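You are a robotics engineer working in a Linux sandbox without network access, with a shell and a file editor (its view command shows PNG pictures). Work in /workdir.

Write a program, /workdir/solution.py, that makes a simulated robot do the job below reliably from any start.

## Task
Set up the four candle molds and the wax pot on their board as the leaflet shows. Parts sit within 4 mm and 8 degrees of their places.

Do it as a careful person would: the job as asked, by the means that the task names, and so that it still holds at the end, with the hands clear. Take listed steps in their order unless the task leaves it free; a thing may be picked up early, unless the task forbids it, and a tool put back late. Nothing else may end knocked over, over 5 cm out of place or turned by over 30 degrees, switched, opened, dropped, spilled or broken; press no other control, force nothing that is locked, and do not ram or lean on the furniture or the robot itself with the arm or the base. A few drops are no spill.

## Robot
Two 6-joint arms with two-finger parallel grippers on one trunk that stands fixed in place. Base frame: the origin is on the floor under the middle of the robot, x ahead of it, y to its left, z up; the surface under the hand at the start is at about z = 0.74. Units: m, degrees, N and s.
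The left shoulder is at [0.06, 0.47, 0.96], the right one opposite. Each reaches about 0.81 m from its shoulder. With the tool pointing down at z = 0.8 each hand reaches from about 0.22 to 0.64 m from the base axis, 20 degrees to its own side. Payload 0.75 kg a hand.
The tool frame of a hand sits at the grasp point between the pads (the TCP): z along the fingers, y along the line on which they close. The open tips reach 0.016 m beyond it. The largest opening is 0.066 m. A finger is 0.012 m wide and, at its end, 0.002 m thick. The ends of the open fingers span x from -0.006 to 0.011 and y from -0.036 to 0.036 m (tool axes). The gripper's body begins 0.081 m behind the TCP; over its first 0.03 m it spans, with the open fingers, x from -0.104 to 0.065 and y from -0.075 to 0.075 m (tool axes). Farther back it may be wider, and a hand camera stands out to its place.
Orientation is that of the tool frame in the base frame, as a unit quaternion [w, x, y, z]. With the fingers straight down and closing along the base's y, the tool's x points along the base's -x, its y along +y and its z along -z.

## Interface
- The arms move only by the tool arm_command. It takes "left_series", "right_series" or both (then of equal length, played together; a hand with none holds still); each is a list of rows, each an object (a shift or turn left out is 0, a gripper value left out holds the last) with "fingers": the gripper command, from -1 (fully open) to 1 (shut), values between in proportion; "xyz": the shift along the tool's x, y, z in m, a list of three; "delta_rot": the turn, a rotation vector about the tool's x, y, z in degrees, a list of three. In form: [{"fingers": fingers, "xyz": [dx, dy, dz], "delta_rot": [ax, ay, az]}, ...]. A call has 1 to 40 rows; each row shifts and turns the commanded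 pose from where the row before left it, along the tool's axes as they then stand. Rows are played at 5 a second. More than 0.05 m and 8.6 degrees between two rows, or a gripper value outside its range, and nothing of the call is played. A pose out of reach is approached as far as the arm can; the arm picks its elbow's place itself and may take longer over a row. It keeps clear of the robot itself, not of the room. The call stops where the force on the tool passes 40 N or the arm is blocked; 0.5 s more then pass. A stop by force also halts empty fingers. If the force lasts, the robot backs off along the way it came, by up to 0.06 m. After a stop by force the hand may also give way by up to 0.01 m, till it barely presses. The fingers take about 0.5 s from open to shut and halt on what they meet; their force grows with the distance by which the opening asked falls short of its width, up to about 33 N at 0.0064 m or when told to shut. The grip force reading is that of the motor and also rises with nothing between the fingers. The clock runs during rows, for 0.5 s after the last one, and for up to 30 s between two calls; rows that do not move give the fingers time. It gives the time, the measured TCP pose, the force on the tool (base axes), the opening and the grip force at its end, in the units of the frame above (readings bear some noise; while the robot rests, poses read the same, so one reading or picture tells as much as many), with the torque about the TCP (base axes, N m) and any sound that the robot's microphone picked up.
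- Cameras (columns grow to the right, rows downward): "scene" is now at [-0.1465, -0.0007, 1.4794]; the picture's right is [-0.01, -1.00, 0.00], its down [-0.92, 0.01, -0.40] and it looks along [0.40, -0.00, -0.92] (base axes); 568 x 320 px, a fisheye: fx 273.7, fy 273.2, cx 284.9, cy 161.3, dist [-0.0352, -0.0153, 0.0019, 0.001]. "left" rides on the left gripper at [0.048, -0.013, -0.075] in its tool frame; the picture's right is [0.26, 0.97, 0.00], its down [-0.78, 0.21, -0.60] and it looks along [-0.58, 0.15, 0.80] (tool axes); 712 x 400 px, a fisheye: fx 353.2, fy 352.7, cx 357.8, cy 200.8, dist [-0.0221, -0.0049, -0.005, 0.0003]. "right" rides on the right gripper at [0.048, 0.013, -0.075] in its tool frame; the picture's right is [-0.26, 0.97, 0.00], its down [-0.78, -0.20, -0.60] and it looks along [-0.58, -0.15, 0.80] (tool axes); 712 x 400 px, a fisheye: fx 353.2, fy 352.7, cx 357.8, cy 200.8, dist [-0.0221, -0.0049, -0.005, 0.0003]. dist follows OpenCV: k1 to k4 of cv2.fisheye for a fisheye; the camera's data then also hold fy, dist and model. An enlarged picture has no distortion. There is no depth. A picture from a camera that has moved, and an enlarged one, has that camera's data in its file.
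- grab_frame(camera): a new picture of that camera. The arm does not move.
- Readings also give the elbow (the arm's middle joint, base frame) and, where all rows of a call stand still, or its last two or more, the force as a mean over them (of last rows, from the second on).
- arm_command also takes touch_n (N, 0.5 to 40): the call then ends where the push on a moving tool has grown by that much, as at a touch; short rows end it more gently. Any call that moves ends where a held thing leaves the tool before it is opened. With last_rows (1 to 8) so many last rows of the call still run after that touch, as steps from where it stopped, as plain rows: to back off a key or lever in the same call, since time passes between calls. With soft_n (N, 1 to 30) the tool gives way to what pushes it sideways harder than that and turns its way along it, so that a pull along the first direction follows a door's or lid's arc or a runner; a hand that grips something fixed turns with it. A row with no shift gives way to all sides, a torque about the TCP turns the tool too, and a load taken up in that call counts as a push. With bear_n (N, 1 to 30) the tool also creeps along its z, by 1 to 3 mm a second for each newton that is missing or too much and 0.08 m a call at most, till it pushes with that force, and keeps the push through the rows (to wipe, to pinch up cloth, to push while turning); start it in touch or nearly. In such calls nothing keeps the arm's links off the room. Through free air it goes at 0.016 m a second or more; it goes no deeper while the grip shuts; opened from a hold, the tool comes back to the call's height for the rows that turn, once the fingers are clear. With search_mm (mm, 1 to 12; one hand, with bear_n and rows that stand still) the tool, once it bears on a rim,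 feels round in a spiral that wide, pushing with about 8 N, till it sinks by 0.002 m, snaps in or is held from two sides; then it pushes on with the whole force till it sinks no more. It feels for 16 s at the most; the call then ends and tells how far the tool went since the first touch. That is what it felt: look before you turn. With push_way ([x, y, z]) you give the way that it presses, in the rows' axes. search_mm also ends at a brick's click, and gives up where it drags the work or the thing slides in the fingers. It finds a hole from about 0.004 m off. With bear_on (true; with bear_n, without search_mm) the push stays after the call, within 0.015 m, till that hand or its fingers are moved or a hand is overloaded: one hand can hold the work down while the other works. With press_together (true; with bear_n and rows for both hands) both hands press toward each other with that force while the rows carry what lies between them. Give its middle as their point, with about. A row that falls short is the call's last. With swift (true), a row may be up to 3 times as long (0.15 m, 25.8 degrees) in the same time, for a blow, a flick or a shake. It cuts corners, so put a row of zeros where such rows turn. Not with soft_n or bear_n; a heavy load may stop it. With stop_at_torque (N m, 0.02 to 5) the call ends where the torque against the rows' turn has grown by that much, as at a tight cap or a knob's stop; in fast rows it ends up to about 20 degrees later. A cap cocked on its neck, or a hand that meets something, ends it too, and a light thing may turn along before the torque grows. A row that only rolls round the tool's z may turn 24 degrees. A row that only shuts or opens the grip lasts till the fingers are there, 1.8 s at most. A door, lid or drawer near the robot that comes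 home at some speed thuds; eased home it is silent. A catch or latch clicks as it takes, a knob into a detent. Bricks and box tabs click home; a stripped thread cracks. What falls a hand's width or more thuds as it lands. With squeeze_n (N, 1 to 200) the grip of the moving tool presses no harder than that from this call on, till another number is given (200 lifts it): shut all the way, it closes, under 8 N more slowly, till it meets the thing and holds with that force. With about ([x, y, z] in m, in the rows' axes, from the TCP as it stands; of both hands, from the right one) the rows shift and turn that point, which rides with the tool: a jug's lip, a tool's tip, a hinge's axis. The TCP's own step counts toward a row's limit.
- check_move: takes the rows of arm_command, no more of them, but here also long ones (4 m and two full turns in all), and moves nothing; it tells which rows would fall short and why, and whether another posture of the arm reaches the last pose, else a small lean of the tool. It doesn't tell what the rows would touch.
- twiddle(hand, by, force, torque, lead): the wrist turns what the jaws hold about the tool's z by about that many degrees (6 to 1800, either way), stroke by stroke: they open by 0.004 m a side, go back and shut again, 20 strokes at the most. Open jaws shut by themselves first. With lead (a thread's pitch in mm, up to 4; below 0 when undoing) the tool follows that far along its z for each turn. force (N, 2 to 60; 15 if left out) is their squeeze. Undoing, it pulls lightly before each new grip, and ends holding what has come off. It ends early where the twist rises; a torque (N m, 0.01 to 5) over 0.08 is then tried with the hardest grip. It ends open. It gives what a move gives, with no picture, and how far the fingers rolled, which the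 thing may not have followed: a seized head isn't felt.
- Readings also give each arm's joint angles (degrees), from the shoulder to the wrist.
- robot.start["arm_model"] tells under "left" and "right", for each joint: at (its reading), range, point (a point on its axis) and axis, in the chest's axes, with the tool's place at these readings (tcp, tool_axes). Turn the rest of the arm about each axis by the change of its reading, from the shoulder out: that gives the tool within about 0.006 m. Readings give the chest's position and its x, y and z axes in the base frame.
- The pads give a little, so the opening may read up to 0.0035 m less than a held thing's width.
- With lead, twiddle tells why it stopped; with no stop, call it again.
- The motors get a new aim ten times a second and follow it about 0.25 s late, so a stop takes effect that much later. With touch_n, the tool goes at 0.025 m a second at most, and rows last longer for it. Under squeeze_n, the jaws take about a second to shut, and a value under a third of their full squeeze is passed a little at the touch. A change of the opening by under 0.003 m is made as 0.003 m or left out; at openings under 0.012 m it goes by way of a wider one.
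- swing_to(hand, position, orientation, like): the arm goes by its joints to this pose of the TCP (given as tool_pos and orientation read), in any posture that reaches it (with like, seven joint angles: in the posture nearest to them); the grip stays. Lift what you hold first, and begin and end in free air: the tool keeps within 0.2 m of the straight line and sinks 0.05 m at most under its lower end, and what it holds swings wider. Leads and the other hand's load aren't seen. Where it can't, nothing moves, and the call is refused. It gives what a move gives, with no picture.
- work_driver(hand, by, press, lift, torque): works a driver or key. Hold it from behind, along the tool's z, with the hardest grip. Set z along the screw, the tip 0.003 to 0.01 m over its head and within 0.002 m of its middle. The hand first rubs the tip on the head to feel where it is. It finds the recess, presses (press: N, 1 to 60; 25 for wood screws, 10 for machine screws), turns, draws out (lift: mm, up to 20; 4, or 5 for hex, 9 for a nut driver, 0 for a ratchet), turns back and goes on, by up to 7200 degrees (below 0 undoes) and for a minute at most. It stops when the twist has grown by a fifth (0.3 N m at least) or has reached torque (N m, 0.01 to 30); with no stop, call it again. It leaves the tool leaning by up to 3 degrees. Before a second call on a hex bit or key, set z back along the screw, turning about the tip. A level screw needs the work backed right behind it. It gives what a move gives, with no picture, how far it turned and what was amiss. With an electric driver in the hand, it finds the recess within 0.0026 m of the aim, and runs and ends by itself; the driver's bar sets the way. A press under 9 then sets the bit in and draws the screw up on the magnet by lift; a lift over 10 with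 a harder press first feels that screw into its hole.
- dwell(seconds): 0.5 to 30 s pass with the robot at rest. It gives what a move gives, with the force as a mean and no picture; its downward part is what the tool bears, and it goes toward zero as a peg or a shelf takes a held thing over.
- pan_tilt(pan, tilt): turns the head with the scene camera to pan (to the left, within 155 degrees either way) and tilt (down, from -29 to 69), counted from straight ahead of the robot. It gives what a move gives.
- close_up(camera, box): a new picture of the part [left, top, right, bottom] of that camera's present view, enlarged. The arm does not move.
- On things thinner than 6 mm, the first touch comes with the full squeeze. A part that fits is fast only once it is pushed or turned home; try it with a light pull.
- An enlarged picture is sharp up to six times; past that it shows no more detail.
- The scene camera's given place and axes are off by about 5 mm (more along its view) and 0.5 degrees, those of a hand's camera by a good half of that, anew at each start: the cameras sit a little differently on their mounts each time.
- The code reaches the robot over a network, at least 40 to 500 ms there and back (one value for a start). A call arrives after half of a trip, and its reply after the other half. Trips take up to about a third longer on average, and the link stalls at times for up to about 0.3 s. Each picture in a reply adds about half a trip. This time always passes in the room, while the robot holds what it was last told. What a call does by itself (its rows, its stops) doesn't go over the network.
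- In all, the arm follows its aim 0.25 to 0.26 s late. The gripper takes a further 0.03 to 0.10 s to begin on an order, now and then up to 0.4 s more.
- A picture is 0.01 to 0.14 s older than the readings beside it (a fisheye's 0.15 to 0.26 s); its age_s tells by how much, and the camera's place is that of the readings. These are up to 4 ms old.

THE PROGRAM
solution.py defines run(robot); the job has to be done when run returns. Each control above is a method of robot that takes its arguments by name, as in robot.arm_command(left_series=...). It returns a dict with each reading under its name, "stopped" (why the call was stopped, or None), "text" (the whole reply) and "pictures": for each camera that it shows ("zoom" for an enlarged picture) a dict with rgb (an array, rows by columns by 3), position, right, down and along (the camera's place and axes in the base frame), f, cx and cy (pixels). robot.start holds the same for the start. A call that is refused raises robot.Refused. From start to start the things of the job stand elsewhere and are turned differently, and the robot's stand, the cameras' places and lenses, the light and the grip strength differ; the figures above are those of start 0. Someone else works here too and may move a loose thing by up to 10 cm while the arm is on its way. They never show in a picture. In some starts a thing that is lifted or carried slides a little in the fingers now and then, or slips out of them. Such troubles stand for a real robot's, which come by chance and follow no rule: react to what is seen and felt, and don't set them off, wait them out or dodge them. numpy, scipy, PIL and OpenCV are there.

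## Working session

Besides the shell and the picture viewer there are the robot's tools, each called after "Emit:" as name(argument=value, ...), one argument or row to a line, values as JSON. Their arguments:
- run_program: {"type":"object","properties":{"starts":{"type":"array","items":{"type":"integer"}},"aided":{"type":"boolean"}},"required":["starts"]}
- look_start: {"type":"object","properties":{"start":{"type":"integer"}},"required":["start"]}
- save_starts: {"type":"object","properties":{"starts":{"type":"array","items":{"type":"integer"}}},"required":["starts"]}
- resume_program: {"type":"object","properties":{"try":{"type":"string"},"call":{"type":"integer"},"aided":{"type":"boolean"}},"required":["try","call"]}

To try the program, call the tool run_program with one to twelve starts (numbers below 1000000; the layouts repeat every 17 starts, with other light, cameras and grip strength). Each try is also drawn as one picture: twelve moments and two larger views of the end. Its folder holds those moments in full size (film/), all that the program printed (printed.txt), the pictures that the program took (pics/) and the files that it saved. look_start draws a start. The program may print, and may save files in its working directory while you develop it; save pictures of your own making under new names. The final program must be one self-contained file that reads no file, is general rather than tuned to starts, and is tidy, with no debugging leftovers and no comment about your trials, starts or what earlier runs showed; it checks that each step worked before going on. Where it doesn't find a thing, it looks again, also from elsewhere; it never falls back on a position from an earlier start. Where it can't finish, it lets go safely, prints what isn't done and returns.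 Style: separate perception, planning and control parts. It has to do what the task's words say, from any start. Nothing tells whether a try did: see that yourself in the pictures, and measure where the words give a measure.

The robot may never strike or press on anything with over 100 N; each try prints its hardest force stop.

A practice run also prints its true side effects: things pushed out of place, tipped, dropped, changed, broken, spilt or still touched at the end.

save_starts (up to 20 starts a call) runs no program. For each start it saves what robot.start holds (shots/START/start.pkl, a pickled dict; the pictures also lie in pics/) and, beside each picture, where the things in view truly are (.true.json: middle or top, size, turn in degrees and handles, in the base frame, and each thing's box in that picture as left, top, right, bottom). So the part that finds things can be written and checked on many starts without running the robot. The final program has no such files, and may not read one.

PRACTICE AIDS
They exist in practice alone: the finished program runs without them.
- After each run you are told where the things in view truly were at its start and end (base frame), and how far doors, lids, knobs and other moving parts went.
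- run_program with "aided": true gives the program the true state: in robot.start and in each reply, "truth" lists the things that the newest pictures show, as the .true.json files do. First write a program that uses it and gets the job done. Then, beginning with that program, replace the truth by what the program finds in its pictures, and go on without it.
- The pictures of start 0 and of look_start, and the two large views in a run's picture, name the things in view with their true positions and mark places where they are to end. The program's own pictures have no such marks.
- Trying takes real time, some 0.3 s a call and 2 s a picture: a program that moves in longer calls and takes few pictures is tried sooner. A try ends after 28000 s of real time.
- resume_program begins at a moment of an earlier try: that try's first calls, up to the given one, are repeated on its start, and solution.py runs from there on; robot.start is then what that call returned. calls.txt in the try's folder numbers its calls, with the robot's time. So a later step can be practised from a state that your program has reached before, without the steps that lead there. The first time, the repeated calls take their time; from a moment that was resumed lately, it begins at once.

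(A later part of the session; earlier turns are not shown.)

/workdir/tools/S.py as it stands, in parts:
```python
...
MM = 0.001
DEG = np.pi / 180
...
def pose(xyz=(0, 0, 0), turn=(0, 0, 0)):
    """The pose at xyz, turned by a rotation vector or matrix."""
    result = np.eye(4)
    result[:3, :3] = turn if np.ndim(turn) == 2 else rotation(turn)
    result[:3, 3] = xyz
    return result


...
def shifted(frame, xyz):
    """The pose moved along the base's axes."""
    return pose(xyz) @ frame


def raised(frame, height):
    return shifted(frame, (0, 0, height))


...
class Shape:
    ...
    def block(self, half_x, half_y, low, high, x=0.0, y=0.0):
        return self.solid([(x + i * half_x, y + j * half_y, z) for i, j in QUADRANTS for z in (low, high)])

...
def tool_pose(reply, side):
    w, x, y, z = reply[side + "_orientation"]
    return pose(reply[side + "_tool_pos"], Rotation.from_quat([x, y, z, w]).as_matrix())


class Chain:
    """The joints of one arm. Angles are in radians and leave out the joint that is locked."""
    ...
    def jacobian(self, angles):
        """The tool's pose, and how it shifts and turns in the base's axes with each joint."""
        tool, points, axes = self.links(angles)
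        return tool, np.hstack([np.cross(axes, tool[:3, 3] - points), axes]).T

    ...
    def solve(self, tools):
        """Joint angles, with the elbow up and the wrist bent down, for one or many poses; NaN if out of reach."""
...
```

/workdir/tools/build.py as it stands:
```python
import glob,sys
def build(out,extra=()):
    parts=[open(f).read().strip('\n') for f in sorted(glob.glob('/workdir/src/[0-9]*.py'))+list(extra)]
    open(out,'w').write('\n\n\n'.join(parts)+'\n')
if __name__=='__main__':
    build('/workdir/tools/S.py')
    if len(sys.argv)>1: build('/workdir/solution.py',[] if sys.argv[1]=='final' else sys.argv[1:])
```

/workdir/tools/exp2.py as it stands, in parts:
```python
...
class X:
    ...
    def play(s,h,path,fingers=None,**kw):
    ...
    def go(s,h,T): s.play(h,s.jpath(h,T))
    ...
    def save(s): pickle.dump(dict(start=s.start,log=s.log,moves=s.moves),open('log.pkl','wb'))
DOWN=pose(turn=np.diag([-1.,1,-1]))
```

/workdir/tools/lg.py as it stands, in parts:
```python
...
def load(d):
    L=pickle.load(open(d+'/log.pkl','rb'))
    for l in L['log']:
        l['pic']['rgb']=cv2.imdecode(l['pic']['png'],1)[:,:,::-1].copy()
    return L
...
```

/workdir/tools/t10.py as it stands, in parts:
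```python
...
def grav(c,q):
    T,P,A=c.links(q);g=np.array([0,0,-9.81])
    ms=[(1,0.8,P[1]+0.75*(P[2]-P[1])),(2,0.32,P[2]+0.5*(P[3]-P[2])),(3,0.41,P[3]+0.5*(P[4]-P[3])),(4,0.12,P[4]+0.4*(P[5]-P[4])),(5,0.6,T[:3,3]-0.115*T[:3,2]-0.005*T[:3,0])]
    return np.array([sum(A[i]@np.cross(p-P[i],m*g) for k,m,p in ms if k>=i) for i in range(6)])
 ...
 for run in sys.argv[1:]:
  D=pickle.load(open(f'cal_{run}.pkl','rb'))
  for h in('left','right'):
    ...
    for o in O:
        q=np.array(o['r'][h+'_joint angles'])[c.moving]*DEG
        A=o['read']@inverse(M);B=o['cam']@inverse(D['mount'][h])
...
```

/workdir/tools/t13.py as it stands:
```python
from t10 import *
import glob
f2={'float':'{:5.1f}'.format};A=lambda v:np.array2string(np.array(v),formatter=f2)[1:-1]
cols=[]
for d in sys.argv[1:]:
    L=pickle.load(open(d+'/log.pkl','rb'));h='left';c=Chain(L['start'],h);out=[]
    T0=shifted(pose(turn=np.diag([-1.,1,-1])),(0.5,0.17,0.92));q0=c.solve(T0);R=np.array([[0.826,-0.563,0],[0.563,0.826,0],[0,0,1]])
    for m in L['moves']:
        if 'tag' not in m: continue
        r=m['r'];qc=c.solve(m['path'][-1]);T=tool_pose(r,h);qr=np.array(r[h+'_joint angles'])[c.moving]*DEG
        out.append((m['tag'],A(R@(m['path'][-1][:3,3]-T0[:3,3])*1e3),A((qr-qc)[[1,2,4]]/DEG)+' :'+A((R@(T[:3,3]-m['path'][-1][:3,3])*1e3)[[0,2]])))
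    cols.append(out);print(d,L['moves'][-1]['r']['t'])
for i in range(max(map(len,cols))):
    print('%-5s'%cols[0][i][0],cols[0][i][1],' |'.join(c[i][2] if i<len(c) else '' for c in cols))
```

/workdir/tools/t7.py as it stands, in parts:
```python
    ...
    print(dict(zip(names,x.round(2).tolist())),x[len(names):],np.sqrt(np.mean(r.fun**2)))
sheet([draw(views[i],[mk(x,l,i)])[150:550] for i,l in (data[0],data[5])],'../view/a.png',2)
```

```bash
cd /workdir/tools; python3 t13.py ../runs/011_start{1,18,35,52,69,86} | awk 'NR<=6 || (NR>26 && NR<=106)'
```

```text
../runs/011_start1 122.5
../runs/011_start18 120.7
../runs/011_start35 101.1
../runs/011_start52 93.1
../runs/011_start69 108.2
../runs/011_start86 243.6
rad     1.0  -0.0   0.0  -0.1  -0.1   0.4 : -0.7   1.3 |  0.1   0.1  -0.0 : -0.4  -1.5 | -0.0   0.2   0.1 : -0.5  -0.9 | -0.1   0.3  -0.2 : -0.8  -0.2 |  0.4   1.2  -0.4 : -3.4  -9.6 | -0.0  -0.3   0.5 : -0.2   1.1
rad     2.0   0.0   0.0   0.0  -0.6   0.6 :  0.0   2.4 | -0.1   0.2  -0.0 : -0.6  -0.5 | -0.3   0.5  -0.1 : -1.4  -0.8 | -0.4   0.8  -0.4 : -1.8  -0.2 |  0.1   1.2  -0.4 : -3.2  -7.8 |  0.0  -0.2   0.4 : -0.4   1.4
rad     3.0  -0.0   0.0  -0.1  -0.1   0.4 : -0.9   1.9 | -0.2   0.4  -0.0 : -0.9  -0.6 | -0.3   0.4   0.0 : -1.1   1.1 | -0.4   0.7  -0.4 : -1.5   1.0 |  0.2   1.1  -0.3 : -3.3  -7.4 | -0.1  -0.2   0.4 : -0.4   0.9
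rad     4.0  -0.0   0.0   0.0  -0.1   0.2 : -0.2   0.6 | -0.1   0.2   0.0 : -0.7  -0.1 | -0.2   0.1   0.1 : -0.4   1.2 | -0.4   0.5  -0.2 : -0.9   1.5 |  0.2   1.1  -0.3 : -3.4  -7.6 | -0.0  -0.2   0.4 : -0.3   1.2
rad     5.0  -0.0   0.0   0.2  -0.3   0.4 :  0.4   0.8 | -0.1   0.3   0.0 : -0.6   0.1 | -0.1   0.2   0.1 : -0.3   1.2 | -0.4   0.5  -0.2 : -1.1   1.6 |  0.2   1.2  -0.3 : -3.5  -7.4 | -0.3   0.2   0.2 : -1.2   1.2
rad     6.0  -0.0   0.0  -0.0  -0.3   0.4 : -0.2   1.4 | -0.1   0.1   0.0 : -0.7   0.0 | -0.2   0.1   0.1 : -0.5   1.0 | -0.2   0.2  -0.1 : -0.1   1.2 |  0.2   1.3  -0.4 : -3.5  -8.0 | -0.2   0.2   0.2 : -1.1   1.1
rad     7.0  -0.0   0.0   0.0  -0.5   0.7 :  0.1   2.8 | -0.0   0.1  -0.0 : -0.4   0.2 | -0.2   0.2   0.1 : -0.5   1.1 | -0.4   0.5  -0.2 : -0.9   1.3 |  0.2   1.1  -0.4 : -3.4  -7.7 | -0.1  -0.0   0.3 : -0.6   1.5
rad     8.0  -0.0   0.0  -0.2  -0.2   0.5 : -0.7   2.8 |  0.0   0.0   0.1 : -0.4   0.2 | -0.5   0.5  -0.2 : -1.2   1.2 | -0.3   0.1   0.1 : -0.4   2.6 |  0.2   1.1  -0.4 : -3.4  -8.1 | -0.4   0.5   0.1 : -1.4   1.5
rad     7.0  -0.0   0.0   0.1  -0.8   0.8 :  0.4   2.8 |  0.3  -0.5   0.3 :  0.6   0.3 | -0.2   0.0   0.1 : -0.1   1.2 | -0.0  -0.4   0.3 :  0.6   2.5 |  0.5   0.6  -0.2 : -2.3  -8.1 | -0.0  -0.1   0.4 : -0.2   1.0
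rad     6.0  -0.0   0.0   0.4  -1.0   0.8 :  0.9   1.2 |  0.5  -0.7   0.4 :  1.0  -1.3 |  0.1  -0.5   0.3 :  0.9   1.1 |  0.3  -0.6   0.3 :  1.3   1.6 |  0.8   0.6  -0.1 : -2.3 -10.3 |  0.3  -0.6   0.6 :  0.8   1.0
rad     5.0  -0.0   0.0   0.7  -1.3   1.0 :  1.6   0.3 |  0.8  -0.6   0.3 :  0.8  -4.0 |  0.4  -0.2   0.3 : -0.0  -2.4 |  0.5  -1.1   0.5 :  2.3   1.5 |  1.1   0.2   0.1 : -1.5 -10.6 |  0.5  -1.1   0.8 :  1.6   0.6
rad     4.0  -0.0   0.0   0.9  -1.4   1.0 :  2.0  -1.2 |  1.1  -0.6   0.4 :  0.4  -6.5 |  0.6  -0.6   0.5 :  0.6  -2.8 |  0.8  -1.2   0.5 :  2.2  -1.0 |  1.3   0.1   0.1 : -1.6 -12.9 |  0.8  -0.5   0.5 :  0.0  -5.0
rad     3.0  -0.0   0.0   1.2  -1.2   0.8 :  1.5  -4.5 |  1.3  -1.1   0.6 :  1.4  -6.6 |  0.9  -0.7   0.5 :  0.9  -4.7 |  1.1  -1.0   0.4 :  1.5  -4.5 |  1.6   0.4  -0.0 : -2.8 -16.9 |  1.0  -0.8   0.7 :  0.2  -5.8
rad     2.0   0.0   0.0   1.4  -1.0   0.7 :  0.8  -8.2 |  1.5  -0.8   0.4 :  0.4 -10.6 |  1.1  -0.7   0.4 :  0.3  -7.5 |  1.3  -0.8   0.4 :  0.6  -7.6 |  1.8   0.4   0.1 : -3.1 -18.6 |  1.2  -0.3   0.3 : -0.2  -9.9
rad     1.0  -0.0   0.0   1.7  -1.3   0.8 :  1.4  -8.7 |  1.8  -0.7   0.4 :  0.1 -12.7 |  1.4  -0.2   0.3 : -0.8 -11.5 |  1.5  -0.7   0.5 : -0.1 -10.1 |  2.0  -0.1   0.2 : -2.2 -18.6 |  1.5  -0.2   0.2 : -0.8 -12.7
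rad     0.0   0.0   0.0   1.9  -1.0   0.7 :  0.4 -12.3 |  1.7  -0.8   0.6 : -0.0 -12.3 |  1.6  -0.6   0.5 : -0.2 -11.3 |  1.4  -0.4   0.2 : -0.5 -11.4 |  2.2   0.1   0.1 : -2.7 -20.7 |  1.5  -0.4   0.3 : -0.4 -11.8
rad    -1.0   0.0   0.0   1.8  -0.9   0.7 :  0.2 -11.6 |  2.0  -1.0   0.6 :  0.5 -13.0 |  1.6  -0.5   0.4 :  0.0 -11.8 |  1.7  -0.7   0.4 :  0.4 -11.4 |  2.0   0.2   0.1 : -2.8 -20.0 |  1.4  -0.3   0.3 : -0.7 -11.4
rad    -2.0  -0.0   0.0   2.0  -1.4   0.9 :  1.2 -11.4 |  1.8  -0.8   0.5 :  0.4 -12.4 |  1.7  -0.7   0.4 :  0.4 -12.2 |  1.8  -0.9   0.4 :  0.9 -12.1 |  2.0   0.4  -0.1 : -3.2 -20.8 |  1.5  -0.7   0.5 :  0.3 -10.9
rad    -3.0   0.0   0.0   1.8  -1.0   0.7 :  0.6 -11.7 |  1.8  -0.6   0.4 :  0.1 -13.0 |  1.5  -0.2   0.2 : -1.0 -12.2 |  1.7  -0.8   0.4 :  0.5 -11.6 |  2.2  -0.0   0.1 : -2.5 -20.7 |  1.6  -0.6   0.4 :  0.0 -11.3
rad    -4.0   0.0   0.0   1.9  -0.9   0.6 :  0.4 -12.3 |  1.7  -0.6   0.3 : -0.3 -12.7 |  1.6  -0.5   0.3 : -0.5 -12.2 |  1.6  -0.7   0.4 :  0.2 -11.1 |  2.2   0.1   0.0 : -2.6 -20.7 |  1.7  -0.8   0.5 :  0.7 -11.5
rad    -5.0  -0.0   0.0   1.8  -0.9   0.6 :  0.6 -12.1 |  1.9  -0.9   0.5 :  0.4 -12.5 |  1.4  -0.3   0.2 : -0.8 -11.8 |  1.6  -0.7   0.4 :  0.4 -10.4 |  2.1   0.2   0.1 : -2.8 -20.1 |  1.6  -0.8   0.5 :  0.4 -11.0
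rad    -6.0  -0.0   0.0   1.8  -1.1   0.7 :  0.7 -11.4 |  1.8  -0.7   0.4 :  0.2 -12.5 |  1.5  -0.3   0.3 : -0.7 -11.7 |  1.6  -0.7   0.4 :  0.5 -10.6 |  2.1   0.4  -0.0 : -3.3 -20.5 |  1.7  -0.9   0.5 :  1.0 -11.5
rad    -7.0  -0.0   0.0   1.8  -1.0   0.7 :  0.9 -11.4 |  1.7  -0.6   0.3 : -0.3 -12.7 |  1.4  -0.2   0.2 : -0.7 -11.7 |  1.6  -0.7   0.4 :  0.0 -10.8 |  2.1   0.2   0.1 : -2.9 -20.7 |  1.7  -0.7   0.5 :  0.6 -11.6
rad    -8.0   0.0   0.0   1.8  -1.0   0.7 :  0.8 -11.2 |  1.8  -0.7   0.4 :  0.2 -12.8 |  1.5  -0.4   0.3 : -0.3 -11.9 |  1.5  -0.6   0.4 : -0.2 -11.2 |  1.9   0.3   0.1 : -3.1 -19.3 |  1.6  -0.6   0.5 :  0.2 -11.5
rad    -7.0  -0.0   0.0   1.5  -0.6   0.5 : -0.2 -10.8 |  1.6  -0.3   0.2 : -0.9 -12.6 |  1.3   0.0   0.1 : -1.3 -11.7 |  1.3  -0.1   0.1 : -1.3 -11.2 |  1.7   0.7  -0.1 : -4.1 -19.2 |  1.3  -0.2   0.3 : -0.9 -10.8
rad    -6.0  -0.0   0.0   1.3  -0.2   0.3 : -1.1 -10.7 |  1.3   0.2   0.0 : -1.9 -12.3 |  1.0   0.4  -0.1 : -2.2 -11.5 |  1.0   0.4  -0.1 : -2.2 -11.0 |  1.5   1.0  -0.3 : -4.5 -18.1 |  1.0   0.1   0.1 : -1.4  -9.8
rad    -5.0  -0.0   0.0   1.0  -0.3   0.4 : -0.4  -7.6 |  1.0  -0.0   0.1 : -1.2  -9.1 |  0.7   0.3   0.0 : -1.7  -8.2 |  0.8   0.5  -0.2 : -2.1  -9.3 |  1.1   1.1  -0.3 : -4.2 -16.0 |  0.7  -0.1   0.1 : -0.4  -6.6
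rad    -4.0   0.0   0.0   0.8   0.0   0.2 : -1.2  -7.2 |  0.7   0.0   0.0 : -1.0  -6.8 |  0.5   0.3  -0.1 : -1.1  -6.0 |  0.5   0.3  -0.1 : -1.4  -5.9 |  0.9   0.9  -0.3 : -3.7 -13.4 |  0.4  -0.1   0.1 : -0.1  -3.7
rad    -3.0   0.0   0.0   0.5  -0.3   0.4 : -0.6  -2.8 |  0.5   0.1   0.1 : -1.1  -4.9 |  0.2   0.3  -0.1 : -0.8  -3.7 |  0.3   0.3  -0.1 : -1.0  -3.1 |  0.6   1.4  -0.5 : -4.6 -13.2 |  0.2   0.1   0.0 : -0.5  -2.7
rad    -2.0  -0.0   0.0   0.3  -0.1   0.3 : -0.7  -1.6 |  0.2   0.4  -0.0 : -1.6  -4.4 | -0.0   0.1   0.0 : -0.2  -0.7 |  0.0   0.0   0.0 : -0.5  -0.1 |  0.4   1.1  -0.4 : -3.3  -9.3 |  0.0   0.0   0.0 : -0.3  -0.7
rad    -1.0   0.0   0.0   0.0  -0.1   0.3 : -0.5   0.5 | -0.0   0.2  -0.0 : -1.0  -1.1 | -0.1  -0.0   0.1 :  0.3   0.7 | -0.2   0.3  -0.2 : -0.2   0.9 |  0.2   1.2  -0.4 : -3.3  -8.1 | -0.2   0.1   0.0 : -0.0   0.8
rad     0.0   0.0   0.0  -0.2   0.3   0.1 : -1.3   0.6 | -0.1   0.2  -0.0 : -0.5   0.0 | -0.2   0.2  -0.1 : -0.3   0.8 | -0.4   0.5  -0.3 : -0.9   1.1 |  0.3   1.1  -0.4 : -3.2  -7.7 | -0.2   0.1   0.1 :  0.1   1.0
down    0.0   0.0  -1.5   0.0  -0.3   0.5 : -0.2   1.9 | -0.1  -0.1   0.2 : -0.4   1.4 |  0.0  -0.3   0.3 :  0.4   1.6 | -0.3   0.2  -0.0 : -1.0   1.9 |  0.3   0.8  -0.1 : -3.4  -7.1 | -0.2  -0.2   0.4 :  0.2   2.3
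down    0.0   0.0  -3.0  -0.0  -0.6   0.7 :  0.1   3.3 | -0.1  -0.3   0.4 : -0.0   2.5 | -0.0  -0.5   0.5 :  0.5   3.0 | -0.3   0.0   0.2 : -0.9   3.0 |  0.3   0.6   0.1 : -3.2  -5.8 | -0.2  -0.4   0.4 :  0.5   3.8
down    0.0   0.0  -4.5   0.0  -0.8   0.8 :  0.6   3.9 | -0.0  -0.5   0.4 :  0.4   2.7 | -0.1  -0.7   0.6 :  1.2   4.3 | -0.3  -0.2   0.3 : -0.1   4.1 |  0.2   0.4  -0.0 : -1.9  -4.7 | -0.2  -0.5   0.4 :  0.9   3.8
down    0.0   0.0  -6.0   0.2  -1.0   1.0 :  0.6   3.4 | -0.1  -0.6   0.4 :  1.1   3.6 | -0.1  -0.7   0.4 :  1.6   4.4 | -0.4  -0.3   0.1 :  0.6   4.5 |  0.4   0.2   0.1 : -1.6  -4.4 | -0.2  -0.5   0.5 :  1.2   4.9
down    0.0   0.0  -7.5   0.2  -1.2   1.0 :  1.5   4.5 | -0.0  -0.8   0.5 :  1.7   4.3 | -0.1  -0.7   0.5 :  1.6   4.7 | -0.2  -0.4   0.3 :  0.6   4.3 |  0.4   0.1   0.2 : -1.3  -4.5 | -0.1  -0.7   0.6 :  1.5   4.6
down    0.0   0.0  -9.0   0.2  -1.3   0.9 :  2.3   5.3 | -0.1  -0.5   0.4 :  0.9   3.2 | -0.2  -0.7   0.4 :  1.6   5.1 | -0.3  -0.4   0.2 :  1.3   5.1 |  0.4   0.5   0.0 : -2.2  -6.1 | -0.2  -0.4   0.4 :  0.9   3.5
down    0.0   0.0 -10.5   0.1  -1.0   0.8 :  1.7   4.0 | -0.0  -0.7   0.5 :  1.0   3.6 | -0.2  -0.5   0.4 :  1.3   4.4 | -0.3  -0.5   0.4 :  1.0   5.6 |  0.4   0.4   0.1 : -1.8  -4.8 | -0.1  -0.6   0.6 :  0.9   4.5
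down    0.0   0.0 -12.0   0.0  -1.0   0.8 :  1.8   4.9 | -0.0  -0.7   0.5 :  1.8   4.4 | -0.3  -0.4   0.4 :  1.1   4.7 | -0.3  -0.4   0.3 :  0.6   5.4 |  0.3   0.2   0.2 : -1.3  -3.7 | -0.2  -0.4   0.4 :  1.1   4.0
down    0.0   0.0 -13.5   0.2  -1.2   1.0 :  2.1   4.7 |  0.0  -0.6   0.5 :  1.2   3.4 | -0.1  -0.6   0.6 :  1.1   4.7 | -0.4  -0.3   0.3 :  0.9   5.6 |  0.4   0.3   0.0 : -1.4  -5.1 | -0.3  -0.2   0.2 :  0.3   2.9
down    0.0   0.0 -15.0   0.1  -1.4   1.1 :  2.1   5.4 | -0.0  -0.6   0.4 :  1.2   3.5 | -0.1  -0.7   0.5 :  1.8   5.0 | -0.4  -0.3   0.2 :  0.9   5.5 |  0.3   0.3   0.1 : -2.0  -4.7 | -0.2  -0.3   0.2 :  0.9   3.9
down    0.0   0.0 -16.5   0.2  -1.0   0.7 :  1.8   3.6 |  0.0  -0.8   0.5 :  1.7   4.0 | -0.1  -0.8   0.5 :  1.8   5.4 | -0.3  -0.4   0.3 :  0.6   4.6 |  0.3   0.1   0.1 : -1.5  -3.5 | -0.3  -0.5   0.4 :  1.0   4.5
down    0.0   0.0 -18.0   0.1  -1.1   0.8 :  1.7   4.2 | -0.1  -0.6   0.4 :  1.0   3.5 | -0.2  -0.7   0.5 :  1.7   4.9 | -0.0  -0.5   0.4 :  1.1   3.3 |  0.4   0.0   0.2 : -0.7  -4.0 | -0.2  -0.4   0.4 :  1.4   4.6
down    0.0   0.0 -19.5   0.0  -0.7   0.6 :  0.8   2.9 | -0.0  -0.7   0.4 :  1.6   3.8 | -0.3  -0.6   0.5 :  1.6   5.9 | -0.1  -0.6   0.3 :  1.7   4.3 |  0.3   0.3   0.0 : -1.5  -4.8 | -0.3  -0.3   0.3 :  0.7   3.9
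down    0.0   0.0 -21.0   0.1  -0.8   0.7 :  1.2   3.9 |  0.0  -0.9   0.6 :  1.7   4.2 | -0.2  -0.6   0.5 :  1.3   5.2 | -0.1  -0.8   0.6 :  1.4   5.3 |  0.4   0.1   0.2 : -1.6  -4.0 | -0.3  -0.4   0.3 :  1.4   4.3
down    0.0   0.0 -22.5  -0.0  -0.9   0.8 :  1.4   5.0 | -0.0  -0.6   0.5 :  1.0   3.2 | -0.3  -0.4   0.4 :  1.1   4.8 | -0.1  -0.8   0.4 :  1.9   5.0 |  0.4   0.1   0.2 : -1.4  -4.2 | -0.2  -0.4   0.4 :  1.2   4.4
down    0.0   0.0 -24.0  -0.1  -1.0   0.8 :  1.9   5.6 | -0.0  -0.7   0.6 :  1.6   4.2 | -0.4  -0.4   0.3 :  0.8   5.1 | -0.2  -0.6   0.4 :  1.3   5.2 |  0.3   0.3   0.1 : -1.9  -4.6 | -0.2  -0.5   0.4 :  1.5   4.1
down    0.0   0.0 -25.5   0.1  -0.8   0.6 :  1.5   3.8 |  0.0  -0.6   0.4 :  1.2   2.9 | -0.3  -0.3   0.4 :  0.8   5.4 | -0.3  -0.6   0.5 :  1.0   5.3 |  0.3   0.2   0.0 : -1.3  -3.8 | -0.2  -0.7   0.6 :  1.5   4.3
down    0.0   0.0 -27.0  -0.0  -0.9   0.7 :  1.6   4.8 |  0.0  -0.6   0.4 :  1.3   3.1 | -0.3  -0.3   0.4 :  0.5   4.2 | -0.2  -0.6   0.3 :  1.6   5.6 |  0.3   0.4  -0.0 : -2.0  -4.4 | -0.1  -0.6   0.5 :  2.0   4.6
down    0.0   0.0 -28.5  -0.1  -0.8   0.7 :  1.6   5.1 | -0.0  -0.7   0.4 :  1.6   3.5 | -0.2  -0.4   0.5 :  0.6   4.4 | -0.3  -0.4   0.2 :  1.1   5.3 |  0.2   0.3   0.0 : -1.4  -3.7 | -0.1  -0.7   0.5 :  1.6   4.5
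down    0.0   0.0 -30.0  -0.1  -1.0   0.8 :  2.1   5.2 | -0.1  -0.5   0.4 :  1.0   2.8 | -0.3  -0.6   0.6 :  1.1   5.0 | -0.3  -0.5   0.5 :  1.0   5.7 |  0.3   0.2   0.2 : -1.6  -4.1 | -0.1  -0.4   0.4 :  0.9   2.7
down    0.0   0.0 -28.5   0.1  -0.8   0.5 :  1.8   3.1 |  0.1  -0.2   0.1 :  0.9   1.0 |  0.0  -0.4   0.3 :  0.9   2.4 | -0.0  -0.3   0.2 :  0.7   2.1 |  0.4   0.4  -0.1 : -1.6  -5.8 | -0.0  -0.1   0.1 :  0.7   0.9
down    0.0   0.0 -27.0   0.2  -0.7   0.3 :  1.7   1.5 |  0.1  -0.1  -0.1 :  0.7  -0.6 |  0.1  -0.3   0.1 :  0.8   0.8 |  0.2  -0.3   0.0 :  0.8   0.5 |  0.5   0.5  -0.3 : -1.6  -7.4 |  0.1  -0.0   0.2 : -0.2  -0.5
down    0.0   0.0 -25.5   0.3  -0.5   0.2 :  1.4  -0.2 |  0.2  -0.1   0.1 : -0.2  -1.5 |  0.2  -0.1  -0.1 :  0.8  -0.7 |  0.2  -0.1  -0.2 :  0.7  -1.0 |  0.6   0.7  -0.3 : -2.6  -8.9 |  0.1   0.1  -0.0 : -0.2  -1.9
down    0.0   0.0 -24.0   0.3  -0.4   0.1 :  0.6  -1.7 |  0.3   0.1  -0.0 : -0.5  -2.9 |  0.2   0.0  -0.1 : -0.4  -2.2 |  0.3   0.1  -0.2 : -0.2  -2.6 |  0.7   0.9  -0.4 : -3.0 -10.3 |  0.2   0.2   0.0 : -1.1  -3.2
down    0.0   0.0 -22.5   0.5  -0.5   0.3 :  0.6  -1.9 |  0.4   0.0   0.0 : -0.5  -3.3 |  0.3   0.2  -0.0 : -1.0  -3.5 |  0.4   0.2  -0.3 : -0.6  -4.1 |  0.8   0.9  -0.3 : -3.7 -11.4 |  0.3   0.3   0.1 : -1.2  -3.8
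down    0.0   0.0 -21.0   0.6  -0.4   0.4 : -0.0  -2.9 |  0.4   0.1  -0.0 : -0.7  -4.4 |  0.4   0.1   0.2 : -1.0  -3.5 |  0.3   0.4  -0.2 : -1.7  -5.6 |  0.9   1.0  -0.5 : -3.9 -12.8 |  0.3   0.3  -0.1 : -1.2  -4.9
down    0.0   0.0 -19.5   0.6  -0.5   0.4 :  0.1  -3.2 |  0.5   0.2  -0.1 : -1.4  -5.2 |  0.4   0.2   0.1 : -1.3  -4.6 |  0.4   0.6  -0.3 : -2.2  -6.7 |  0.9   1.0  -0.4 : -4.2 -13.2 |  0.4   0.4   0.0 : -2.1  -5.6
down    0.0   0.0 -18.0   0.7  -0.6   0.5 :  0.5  -3.2 |  0.5   0.2  -0.1 : -1.7  -6.5 |  0.5   0.2  -0.0 : -1.1  -5.8 |  0.5   0.7  -0.3 : -2.6  -8.0 |  1.0   1.0  -0.2 : -4.4 -14.1 |  0.5   0.2   0.1 : -1.3  -5.4
down    0.0   0.0 -16.5   0.8  -0.5   0.4 : -0.0  -4.5 |  0.6   0.0   0.1 : -0.8  -5.6 |  0.6   0.3   0.0 : -1.8  -6.4 |  0.5   0.7  -0.4 : -2.7  -8.7 |  1.1   1.1  -0.5 : -4.5 -15.3 |  0.5   0.3  -0.2 : -1.2  -6.4
down    0.0   0.0 -15.0   0.8  -0.5   0.5 :  0.1  -4.9 |  0.7   0.1   0.0 : -1.1  -6.7 |  0.6   0.3  -0.1 : -1.3  -6.9 |  0.6   0.8  -0.3 : -2.9  -9.3 |  1.0   1.2  -0.4 : -4.7 -16.0 |  0.6   0.4  -0.1 : -1.6  -7.2
down    0.0   0.0 -13.5   0.9  -0.3   0.3 :  0.2  -6.2 |  0.7   0.2  -0.0 : -1.4  -8.0 |  0.7   0.4  -0.2 : -1.6  -8.2 |  0.6   0.5  -0.2 : -2.1  -8.7 |  1.1   1.0  -0.4 : -4.5 -15.7 |  0.5   0.1   0.0 : -0.5  -6.1
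down    0.0   0.0 -12.0   0.9  -0.1   0.3 : -0.9  -7.6 |  0.8  -0.0   0.0 : -0.7  -7.1 |  0.7   0.1   0.1 : -1.1  -6.7 |  0.7   0.5  -0.3 : -1.9  -8.8 |  1.1   1.2  -0.4 : -4.8 -17.0 |  0.6   0.1   0.0 : -0.5  -6.4
down    0.0   0.0 -10.5   0.9  -0.2   0.4 : -1.3  -7.9 |  0.9   0.0   0.0 : -1.1  -8.2 |  0.8   0.1  -0.0 : -1.3  -8.0 |  0.8   0.6  -0.3 : -2.3  -9.9 |  1.2   1.2  -0.4 : -4.5 -16.9 |  0.7   0.1   0.1 : -0.7  -7.1
down    0.0   0.0  -9.0   1.0  -0.2   0.3 : -1.1  -8.6 |  0.9   0.2  -0.0 : -1.5  -9.4 |  0.7   0.2   0.0 : -1.5  -8.8 |  0.8   0.3  -0.1 : -1.8  -8.6 |  1.3   1.2  -0.6 : -4.7 -18.1 |  0.7   0.2   0.0 : -1.3  -7.8
down    0.0   0.0  -7.5   1.0   0.0   0.2 : -1.3  -9.7 |  1.0   0.0   0.0 : -1.1  -9.1 |  0.8   0.4  -0.2 : -1.5 -10.1 |  0.9   0.4  -0.0 : -2.5  -9.6 |  1.3   0.8  -0.3 : -3.7 -16.6 |  0.8   0.3  -0.0 : -1.6  -8.5
down    0.0   0.0  -6.0   1.1  -0.3   0.3 : -0.4  -8.2 |  1.0   0.2  -0.0 : -1.7 -10.4 |  0.9   0.4  -0.1 : -2.3 -10.6 |  0.8  -0.1   0.0 : -0.6  -7.5 |  1.4   0.9  -0.3 : -4.1 -17.0 |  0.8   0.1   0.1 : -1.0  -7.7
down    0.0   0.0  -4.5   1.1  -0.3   0.3 : -0.5  -8.7 |  1.1   0.1   0.0 : -1.3 -10.0 |  0.9   0.1   0.1 : -1.3  -9.1 |  0.9   0.0  -0.0 : -0.9  -8.5 |  1.4   1.0  -0.4 : -4.2 -18.2 |  0.8   0.1   0.1 : -1.1  -8.2
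down    0.0   0.0  -3.0   1.2  -0.2   0.2 : -0.8  -9.8 |  1.0   0.2  -0.0 : -1.7 -11.1 |  1.0   0.3  -0.2 : -1.2 -10.4 |  0.9   0.1  -0.1 : -1.1  -9.2 |  1.5   1.2  -0.5 : -4.7 -19.5 |  0.8   0.2  -0.1 : -1.2  -9.2
down    0.0   0.0  -1.5   1.2  -0.2   0.4 : -1.2 -10.0 |  1.1   0.0   0.0 : -1.2 -10.1 |  1.0   0.3  -0.1 : -1.4 -10.7 |  1.0   0.0  -0.0 : -0.8  -9.0 |  1.4   0.8  -0.2 : -3.7 -17.7 |  0.9  -0.2   0.1 : -0.3  -7.4
down    0.0   0.0   0.0   1.2  -0.2   0.4 : -1.6 -10.1 |  1.1   0.1  -0.0 : -1.4 -10.9 |  1.1   0.4  -0.2 : -1.6 -11.7 |  1.0   0.2  -0.2 : -1.1 -10.2 |  1.5   0.9  -0.3 : -4.0 -18.7 |  0.8   0.1   0.0 : -0.9  -8.4
A       0.0   0.0  20.0   1.6  -0.0   0.3 : -1.1 -15.0 |  1.6   0.2  -0.1 : -1.0 -15.8 |  1.4   0.3  -0.1 : -1.4 -15.2 |  1.2   1.0  -0.6 : -2.7 -16.3 |  1.9   1.2  -0.4 : -4.1 -24.4 |  1.3   0.5  -0.1 : -1.8 -14.9
B       0.0   0.0   0.0   1.2  -0.7   0.7 : -0.3  -7.0 |  1.1  -0.8   0.6 :  0.2  -6.3 |  1.0  -0.6   0.6 :  0.0  -5.9 |  0.7  -0.1   0.1 : -0.8  -5.9 |  1.5   0.1   0.2 : -2.2 -13.8 |  0.7  -0.0   0.2 : -1.0  -7.1
A       0.0   0.0  20.0   1.5  -0.1   0.3 : -0.9 -14.4 |  1.5   0.2  -0.1 : -1.1 -15.4 |  1.4   0.4  -0.0 : -1.6 -15.1 |  1.1   1.0  -0.5 : -3.0 -15.4 |  1.8   1.2  -0.5 : -3.9 -23.7 |  1.2   0.7  -0.2 : -2.2 -14.7
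B       0.0   0.0   0.0   1.1  -0.6   0.6 : -0.3  -7.1 |  1.0  -0.8   0.6 :  0.5  -5.7 |  0.9  -0.1   0.2 : -0.8  -7.8 |  0.6   0.1  -0.1 : -0.9  -6.1 |  1.4   0.0   0.2 : -2.1 -13.0 |  0.6  -0.3   0.3 :  0.5  -4.2
A       0.0   0.0  20.0   1.5   0.3   0.1 : -1.9 -15.4 |  1.5   0.3  -0.2 : -1.5 -15.6 |  1.3   0.5  -0.1 : -1.8 -15.1 |  1.0   1.1  -0.6 : -2.7 -15.3 |  1.8   1.2  -0.4 : -3.8 -23.0 |  1.1   0.4  -0.2 : -1.4 -12.7
B       0.0   0.0   0.0   1.0  -0.8   0.7 :  0.0  -5.3 |  1.0  -0.8   0.6 :  0.7  -5.0 |  0.9  -0.6   0.5 :  0.3  -4.4 |  0.5  -0.1   0.2 : -1.0  -4.4 |  1.4   0.2   0.1 : -2.5 -13.7 |  0.6  -0.4   0.3 :  0.6  -3.3
A       0.0   0.0  20.0   1.4   0.2   0.2 : -2.1 -14.5 |  1.5   0.2  -0.1 : -1.2 -14.8 |  1.2   0.4  -0.0 : -1.7 -13.6 |  1.0   0.6  -0.2 : -2.1 -12.3 |  1.8   1.1  -0.4 : -3.9 -22.6 |  1.0   0.2  -0.0 : -0.8 -10.7
B       0.0   0.0   0.0   1.0  -0.6   0.7 : -0.5  -5.4 |  0.9  -0.8   0.5 :  0.5  -4.8 |  0.8  -1.1   0.7 :  1.4  -1.5 |  0.5  -0.1   0.3 : -1.0  -4.0 |  1.3   0.1   0.2 : -1.8 -12.4 |  0.5  -0.7   0.5 :  1.0  -1.1
```

```bash
cd /workdir/tools; cat > t14.py <<'EOF'
from t10 import *
rows={j:[] for j in range(6)};k=0
for run in('008_start10','008_start13'):
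  D=pickle.load(open(f'cal_{run}.pkl','rb'))
  for h in('left','right'):
    c=Chain(D['start'],h);M=[m for m in D['moves'] if m['h']==h]
    for i in range(2,len(M)):
        m=M[i];r=m['r'];u=c.solve(m['path'][-1]);q=np.array(r[h+'_joint angles'])[c.moving]*DEG
        if len(m['path'])==1 : qp=np.array(M[i-2]['r'][h+'_joint angles'])[c.moving]*DEG;lim=2
        elif len(m['path'])==2: qp=np.array(M[i-1]['r'][h+'_joint angles'])[c.moving]*DEG;lim=0.45
        else: continue
        g=grav(c,q)
        for j in range(6):
            if abs(q-qp)[j]>lim*DEG: rows[j].append((k,np.sign(q-qp)[j],g[j],(u-q)[j]/DEG,lim,q[2]/DEG,g[1]))
    k+=1
for j in range(6):
    R=np.array(rows[j]);s=R[:,1];g=R[:,2]
    for lim in(2,0.45):
        m=R[:,4]==lim
        A=np.c_[np.eye(4)[R[:,0].astype(int)],g-g.mean(),s,s*(abs(g)-abs(g).mean())][m];th=np.linalg.lstsq(A,R[m,3],rcond=None)[0]
        print(j,lim,m.sum(),'bias',th[:4].round(2),'g',th[4].round(3),'half',th[5].round(2),'half/g',th[6].round(3),'gmean',g.mean().round(2),abs(g).mean().round(2),'res',(R[m,3]-A@th).std().round(2))
import matplotlib;matplotlib.use('Agg');import matplotlib.pyplot as plt
f,a=plt.subplots(2,3,figsize=(15,8))
for j in range(6):
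    R=np.array(rows[j]);ax=a.flat[j];xx=R[:,2] if j==1 else R[:,5]
    for sg,mk in((1,'^'),(-1,'v')): m=R[:,1]==sg;ax.scatter(xx[m],R[m,3],c=['r' if sg>0 else 'b'],marker=mk,s=np.where(R[m,4]==2,30,8))
    ax.grid();ax.set_title(j)
plt.tight_layout();plt.savefig('../view/a.png',dpi=80)
EOF
python3 t14.py
```

```text
0 2 92 bias [ 0.13 -0.02  0.    0.13] g 0.0 half 0.06 half/g 0.0 gmean 0.0 0.0 res 0.14
0 0.45 107 bias [ 0.11 -0.02  0.    0.21] g 0.0 half 0.03 half/g 0.0 gmean 0.0 0.0 res 0.14
1 2 84 bias [-0.62 -0.6  -0.83 -0.45] g -0.298 half 0.78 half/g -0.086 gmean 7.63 7.63 res 0.37
1 0.45 37 bias [-0.16 -0.6  -0.48 -0.16] g -0.777 half 1.07 half/g -0.628 gmean 7.63 7.63 res 0.6
2 2 98 bias [ 0.25  0.7   0.9  -0.06] g -1.923 half 0.01 half/g 1.763 gmean 3.37 3.37 res 0.76
2 0.45 90 bias [ 0.39  1.39  0.87 -0.05] g 0.11 half 0.01 half/g 0.609 gmean 3.37 3.37 res 1.38
3 2 97 bias [-0.17 -0.21 -0.29 -0.49] g 0.819 half 0.14 half/g 0.524 gmean 0.02 0.13 res 0.19
3 0.45 92 bias [-0.17 -0.12 -0.36 -0.54] g 0.801 half 0.13 half/g 0.007 gmean 0.02 0.13 res 0.18
4 2 100 bias [-0.26 -0.3  -0.6  -0.1 ] g 0.698 half 0.1 half/g -0.048 gmean 0.04 0.07 res 0.43
4 0.45 106 bias [-0.2  -0.83 -0.64 -0.03] g 1.062 half 0.06 half/g 0.87 gmean 0.04 0.07 res 0.69
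5 2 100 bias [0.26 0.01 0.01 0.28] g 0.252 half 0.21 half/g -0.273 gmean -0.0 0.01 res 0.23
5 0.45 110 bias [ 0.2  -0.05  0.08  0.28] g -3.327 half 0.11 half/g -5.703 gmean -0.0 0.01 res 0.26Traceback (most recent call last):
  File "/workdir/tools/t14.py", line 22, in <module>
    import matplotlib;matplotlib.use('Agg');import matplotlib.pyplot as plt
    ^^^^^^^^^^^^^^^^^
ModuleNotFoundError: No module named 'matplotlib'
```

```bash
cd /workdir/tools; cat > t14.py <<'EOF'
from t10 import *
rows=[];k=0
for run in('008_start10','008_start13'):
  D=pickle.load(open(f'cal_{run}.pkl','rb'))
  for h in('left','right'):
    c=Chain(D['start'],h);M=[m for m in D['moves'] if m['h']==h];p0=tool_pose(D['start'],h)[:3,3]
    for i in range(2,len(M)):
        m=M[i];r=m['r'];u=c.solve(m['path'][-1]);q=np.array(r[h+'_joint angles'])[c.moving]*DEG
        if len(m['path'])==1 : qp=np.array(M[i-2]['r'][h+'_joint angles'])[c.moving]*DEG;lim=2
        elif len(m['path'])==2: qp=np.array(M[i-1]['r'][h+'_joint angles'])[c.moving]*DEG;lim=0.45
        else: continue
        g=grav(c,q);T,J=c.jacobian(u)
        X=np.linalg.solve(J,np.block([[np.eye(3),np.cross(np.eye(3),T[:3,3]-p0).T],[np.zeros((3,3)),np.eye(3)]]))
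        for j in range(6):
            if abs(q-qp)[j]>lim*DEG and q[2]>28*DEG:
                a=np.zeros(24+18);a[6*k:6*k+6]=-X[j]*np.array([MM,MM,MM,DEG,DEG,DEG])/DEG;s=np.sign(q-qp)[j]
                a[24+j]=g[j];a[30+j]=s;a[36+j]=s*abs(g[j])
                rows.append((a,(u-q)[j]/DEG,j,lim))
    k+=1
for lim in(2,0.45):
    R=[r for r in rows if r[3]==lim];A=np.array([r[0] for r in R]);y=np.array([r[1] for r in R]);j=np.array([r[2] for r in R])
    th=np.linalg.solve(A.T@A+1e-3*np.eye(42),A.T@y)
    print(th[:24].reshape(4,6).round(1));print('g',th[24:30],'\nhalf',th[30:36],'\nhalf/g',th[36:]);print('res',[(y-A@th)[j==i].std().round(2) for i in range(6)])
EOF
python3 t14.py
```

```text
[[ 0.5  0.6  4.5 -0.8 -0.4  0.1]
 [ 1.3  2.3  7.8  1.  -0.6  0.1]
 [ 0.4 -0.9  5.9 -0.7 -0.3  0. ]
 [-0.3 -1.2  6.2  0.8 -0.3  0. ]]
g [ 0.    -0.132 -0.118 -0.224 -0.65   0.51 ] 
half [ 0.06   0.192 -1.111  0.091  0.175  0.187] 
half/g [ 0.     0.081  0.423  0.643 -0.307  3.746]
res [np.float64(0.14), np.float64(0.23), np.float64(0.43), np.float64(0.17), np.float64(0.29), np.float64(0.2)]
[[ 0.2  0.9  5.  -0.7 -0.5  0.1]
 [ 1.3  1.8 10.2  1.1 -0.8 -0. ]
 [-0.2 -0.7  6.9 -0.9 -0.3  0.1]
 [ 0.2 -1.3  7.4  1.  -0.5 -0. ]]
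g [ 0.    -0.151 -0.134 -0.697 -0.201 -3.572] 
half [0.031 0.353 2.202 0.127 0.135 0.145] 
half/g [ 0.     0.06  -0.581  0.115  0.389 -3.781]
res [np.float64(0.13), np.float64(0.23), np.float64(0.36), np.float64(0.16), np.float64(0.3), np.float64(0.22)]
```

```bash
cd /workdir/tools; cat > exp6.py <<'EOF'
def run(robot):
    x=X(robot)
    try: body(x)
    finally: x.save()
def body(x):
    h='left';c=x.ch[h]
    def tag(t): x.moves[-1]['tag']=t
    def swing(T,t):
        q=Rotation.from_matrix(T[:3,:3]).as_quat()
        x.r=x.robot.swing_to(hand=h,position=T[:3,3].tolist(),orientation=[q[3],q[0],q[1],q[2]]);x.aim[h]=T
        x.moves.append(dict(h=h,path=np.array([T]),r=x.r));tag(t)
    x.go('right',shifted(DOWN,(0.35,-0.45,1.0)))
    T=shifted(DOWN,(0.5,0.17,0.92));swing(T,'swing')
    for k in range(8): x.play(h,[T]);tag('zero')
    for k in range(14): x.play(h,[raised(T,1e-5*(k%2-0.5))]);tag('tiny')
    for k in range(14): x.play(h,[raised(T,2e-4*(k%2-0.5))]);tag('0.2mm')
    for k in range(14): x.play(h,[raised(T,1.5e-3*(k%2-0.5))]);tag('1.5mm')
    for k in range(14): x.play(h,[T@pose(turn=(0,0,2*DEG*(k%2-0.5)))]);tag('2deg')
    for k in range(8): x.play(h,[raised(T,1.5e-3*(i%2-0.5)) for i in range(9)]+[T]);tag('buzz')
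    for k in range(4): x.r=x.robot.dwell(seconds=3);x.moves.append(dict(h=h,path=np.array([T]),r=x.r));tag('dwell')
EOF
python3 build.py exp2.py exp6.py; sed -i 's/A((qr-qc)\[\[1,2,4\]\]\/DEG)/A((qr-qc)\/DEG)/; s/\*1e3)\[\[0,2\]\]))/*1e3)))/' t13.py
```

```text
(no output)
```

Emit:
run_program(
  starts=[1],
)

```text
start 1: the program ran to its end; ended at 115 s after 78 calls; force stops 0; side effects: none; picture: runs/012_start1/film.png
truly, at the start (base frame, m): mold board middle [0.503, -0.039, 0.757], turned -92.0 degrees; floor seal middle [0.393, -0.047, 0.748], turned -55.0 degrees; side panel middle [0.496, 0.382, 0.794], turned -16.0 degrees; side panel middle [0.485, 0.342, 0.794], turned -16.0 degrees; side panel middle [0.473, 0.302, 0.794], turned -16.0 degrees; side panel middle [0.461, 0.261, 0.794], turned -16.0 degrees; clamp collar middle [0.354, 0.15, 0.752], turned 56.0 degrees; long bridge middle [0.604, 0.271, 0.749], turned -76.0 degrees; long wick pin middle [0.349, 0.328, 0.801], turned -116.0 degrees; votive mold middle [0.607, -0.304, 0.765], turned 132.0 degrees; short wick pin middle [0.312, 0.017, 0.78], turned 155.0 degrees; wick bar middle [0.386, -0.234, 0.749], turned -146.0 degrees; votive mold middle [0.488, -0.562, 0.765], turned -113.0 degrees; short wick pin middle [0.405, -0.131, 0.78], turned -47.0 degrees; wick bar middle [0.349, -0.451, 0.749], turned 83.0 degrees; votive mold middle [0.512, -0.306, 0.765], turned -113.0 degrees
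truly, at the end (base frame, m): mold board middle [0.503, -0.039, 0.757], turned -92.0 degrees; floor seal middle [0.393, -0.047, 0.748], turned -55.0 degrees; side panel middle [0.496, 0.382, 0.794], turned -16.0 degrees; side panel middle [0.485, 0.342, 0.794], turned -16.0 degrees; side panel middle [0.473, 0.302, 0.794], turned -16.0 degrees; side panel middle [0.461, 0.261, 0.794], turned -16.0 degrees; clamp collar middle [0.354, 0.15, 0.752], turned 56.0 degrees; long bridge middle [0.604, 0.271, 0.749], turned -76.0 degrees; long wick pin middle [0.349, 0.328, 0.801], turned -116.0 degrees; votive mold middle [0.607, -0.304, 0.765], turned 132.0 degrees; short wick pin middle [0.312, 0.017, 0.78], turned 155.0 degrees; wick bar middle [0.386, -0.234, 0.749], turned -146.0 degrees; votive mold middle [0.488, -0.562, 0.765], turned -113.0 degrees; short wick pin middle [0.405, -0.131, 0.78], turned -47.0 degrees; wick bar middle [0.349, -0.451, 0.749], turned 83.0 degrees; votive mold middle [0.512, -0.306, 0.765], turned -113.0 degrees
```

```bash
cd /workdir/tools; python3 t13.py ../runs/012_start1 | cut -c1-6,24-
```

```text
../run1
swing   -0.1   0.2   1.3   0.0  -0.2   0.1 : -4.5   0.7  -7.9
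zero    -0.1   0.3   1.0   0.0  -0.2   0.1 : -3.6   0.5  -8.0
zero    -0.1   0.4   1.0   0.0  -0.2   0.1 : -3.5   0.5  -8.0
zero    -0.1   0.4   0.9   0.0  -0.2   0.1 : -3.4   0.5  -7.9
zero    -0.1   0.4   0.9   0.0  -0.2   0.1 : -3.4   0.5  -7.9
zero    -0.1   0.4   0.9   0.0  -0.2   0.0 : -3.2   0.5  -7.9
zero    -0.1   0.4   0.8   0.0  -0.2   0.0 : -3.2   0.4  -8.0
zero    -0.1   0.4   0.8   0.0  -0.2   0.0 : -3.1   0.4  -8.0
zero    -0.1   0.5   0.8   0.0  -0.2   0.0 : -3.0   0.4  -8.0
tiny    -0.1   0.5   0.8   0.0  -0.2   0.0 : -2.9   0.4  -8.0
tiny    -0.1   0.5   0.7   0.1  -0.2   0.0 : -2.9   0.2  -8.0
tiny    -0.1   0.5   0.7   0.1  -0.1   0.0 : -2.9   0.2  -8.0
tiny    -0.1   0.5   0.7   0.1  -0.1   0.0 : -2.9   0.2  -8.1
tiny    -0.1   0.5   0.7   0.1  -0.1   0.0 : -2.8   0.2  -8.1
tiny    -0.1   0.5   0.7   0.1  -0.1   0.0 : -2.8   0.2  -8.2
tiny    -0.1   0.6   0.7   0.1  -0.1   0.0 : -2.8   0.2  -8.2
tiny    -0.1   0.6   0.7   0.1  -0.1   0.0 : -2.7   0.1  -8.3
tiny    -0.1   0.6   0.6   0.1  -0.1   0.0 : -2.7   0.1  -8.3
tiny    -0.1   0.6   0.6   0.1  -0.1   0.0 : -2.7   0.1  -8.4
tiny    -0.1   0.6   0.6   0.1  -0.1   0.0 : -2.7   0.1  -8.5
tiny    -0.1   0.6   0.6   0.1  -0.1   0.0 : -2.7   0.1  -8.5
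tiny    -0.1   0.6   0.6   0.1  -0.1   0.0 : -2.6   0.1  -8.8
tiny    -0.1   0.6   0.6   0.1  -0.1   0.0 : -2.6   0.1  -8.8
0.2mm   -0.1   0.6   0.5   0.1   0.0   0.0 : -2.5   0.1  -8.4
0.2mm   -0.1   0.7   0.5   0.1   0.0   0.0 : -2.4   0.1  -8.4
0.2mm   -0.1   0.7   0.5   0.1   0.0   0.0 : -2.4   0.0  -8.4
0.2mm   -0.1   0.7   0.5   0.1   0.0   0.0 : -2.4   0.0  -8.6
0.2mm    0.0   0.7   0.4   0.1   0.0   0.0 : -2.3   0.0  -8.4
0.2mm    0.0   0.7   0.4   0.1   0.1   0.0 : -2.6   0.1  -8.7
0.2mm    0.0   0.7   0.4   0.1   0.1   0.0 : -2.5  -0.0  -8.4
0.2mm    0.0   0.7   0.4   0.1   0.1   0.0 : -2.6  -0.1  -8.7
0.2mm    0.0   0.7   0.4   0.1   0.1   0.0 : -2.6  -0.1  -8.5
0.2mm    0.0   0.7   0.4   0.1   0.1   0.0 : -2.6  -0.1  -8.8
0.2mm    0.0   0.7   0.4   0.1   0.1   0.0 : -2.5  -0.2  -8.7
0.2mm    0.0   0.8   0.4   0.1   0.1   0.0 : -2.5  -0.2  -8.9
0.2mm    0.0   0.8   0.4   0.1   0.1   0.0 : -2.4  -0.2  -8.7
0.2mm    0.0   0.8   0.4   0.1   0.1   0.0 : -2.4  -0.2  -9.0
1.5mm    0.0   0.7   0.3   0.1   0.3   0.0 : -2.4  -0.2  -8.3
1.5mm    0.0   0.8   0.4   0.1   0.1   0.0 : -2.4  -0.2  -9.7
1.5mm    0.0   0.7   0.2   0.1   0.4   0.0 : -2.4  -0.3  -8.1
1.5mm    0.0   0.8   0.4   0.1   0.1   0.0 : -2.3  -0.2  -9.6
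1.5mm    0.0   0.7   0.2   0.1   0.4   0.0 : -2.3  -0.2  -8.1
1.5mm    0.0   0.8   0.4   0.1   0.0   0.0 : -2.3  -0.2  -9.8
1.5mm    0.0   0.7   0.2   0.1   0.3   0.0 : -2.4  -0.3  -8.4
1.5mm    0.0   0.8   0.4   0.1   0.0   0.0 : -2.4  -0.3 -10.0
1.5mm    0.0   0.8   0.2   0.1   0.3   0.0 : -2.2  -0.3  -8.6
1.5mm    0.0   0.9   0.4   0.1   0.0   0.0 : -2.1  -0.2 -10.0
1.5mm    0.0   0.8   0.2   0.1   0.3   0.0 : -2.1  -0.2  -8.4
1.5mm    0.0   0.9   0.4   0.1   0.0   0.0 : -2.1  -0.2 -10.1
1.5mm    0.0   0.8   0.2   0.1   0.3   0.0 : -2.1  -0.2  -8.6
1.5mm    0.0   0.9   0.4   0.1   0.0   0.0 : -2.3  -0.2 -10.2
2deg     0.0   0.9   0.3   0.1   0.3  -0.2 : -2.6  -0.2  -9.3
2deg     0.0   0.9   0.5   0.1  -0.1   0.0 : -2.5  -0.2 -10.8
2deg     0.0   0.9   0.6  -0.1   0.0  -0.1 : -2.9   0.6 -11.0
2deg     0.0   0.9   0.5   0.2   0.1  -0.1 : -3.3  -0.5 -10.9
2deg     0.0   0.9   0.5   0.0   0.1  -0.3 : -3.3   0.2 -10.9
2deg     0.0   0.9   0.5   0.1   0.1   0.3 : -3.2  -0.3 -10.8
2deg     0.0   0.9   0.5  -0.1   0.1  -0.2 : -3.0   0.4 -10.6
2deg     0.0   0.9   0.2   0.1   0.2   0.4 : -2.6  -0.1  -9.4
2deg     0.0   0.9  -0.1   0.1   0.6  -0.4 : -2.4  -0.1  -8.0
2deg     0.0   1.0  -0.1   0.1   0.6   0.4 : -2.4  -0.1  -8.0
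2deg     0.0   1.0  -0.1   0.1   0.6  -0.2 : -2.4  -0.1  -8.0
2deg     0.0   1.0  -0.1   0.1   0.6   0.4 : -2.2  -0.1  -8.0
2deg     0.0   1.0  -0.2   0.1   0.6  -0.3 : -2.1  -0.1  -8.0
2deg     0.0   1.0  -0.2   0.1   0.6   0.4 : -2.0  -0.0  -8.0
buzz     0.0   1.0   0.1   0.0   0.4  -0.3 : -2.8  -0.3  -9.9
buzz     0.0   1.0   0.1   0.0   0.4  -0.3 : -2.7  -0.4 -10.0
buzz     0.0   1.1   0.1   0.0   0.4  -0.3 : -2.5  -0.4 -10.3
buzz     0.0   1.1  -0.1   0.0   0.5  -0.2 : -1.8  -0.0  -9.2
buzz     0.0   1.1  -0.1   0.0   0.5  -0.2 : -1.8  -0.0  -9.4
buzz     0.0   1.1   0.0   0.0   0.4  -0.2 : -1.9   0.1  -9.8
buzz     0.0   1.1   0.1   0.0   0.5  -0.2 : -2.5  -0.2 -10.7
buzz     0.0   1.2   0.0   0.0   0.4  -0.2 : -2.5  -0.2 -10.7
dwell    0.0   1.2   0.0   0.0   0.5  -0.2 : -2.3  -0.2 -10.6
dwell    0.0   1.2  -0.1   0.0   0.5  -0.2 : -2.0  -0.2 -10.6
dwell    0.0   1.2   0.0   0.0   0.4  -0.2 : -2.3  -0.2 -10.9
dwell    0.0   1.2   0.0   0.0   0.4  -0.2 : -2.4  -0.2 -11.2
```

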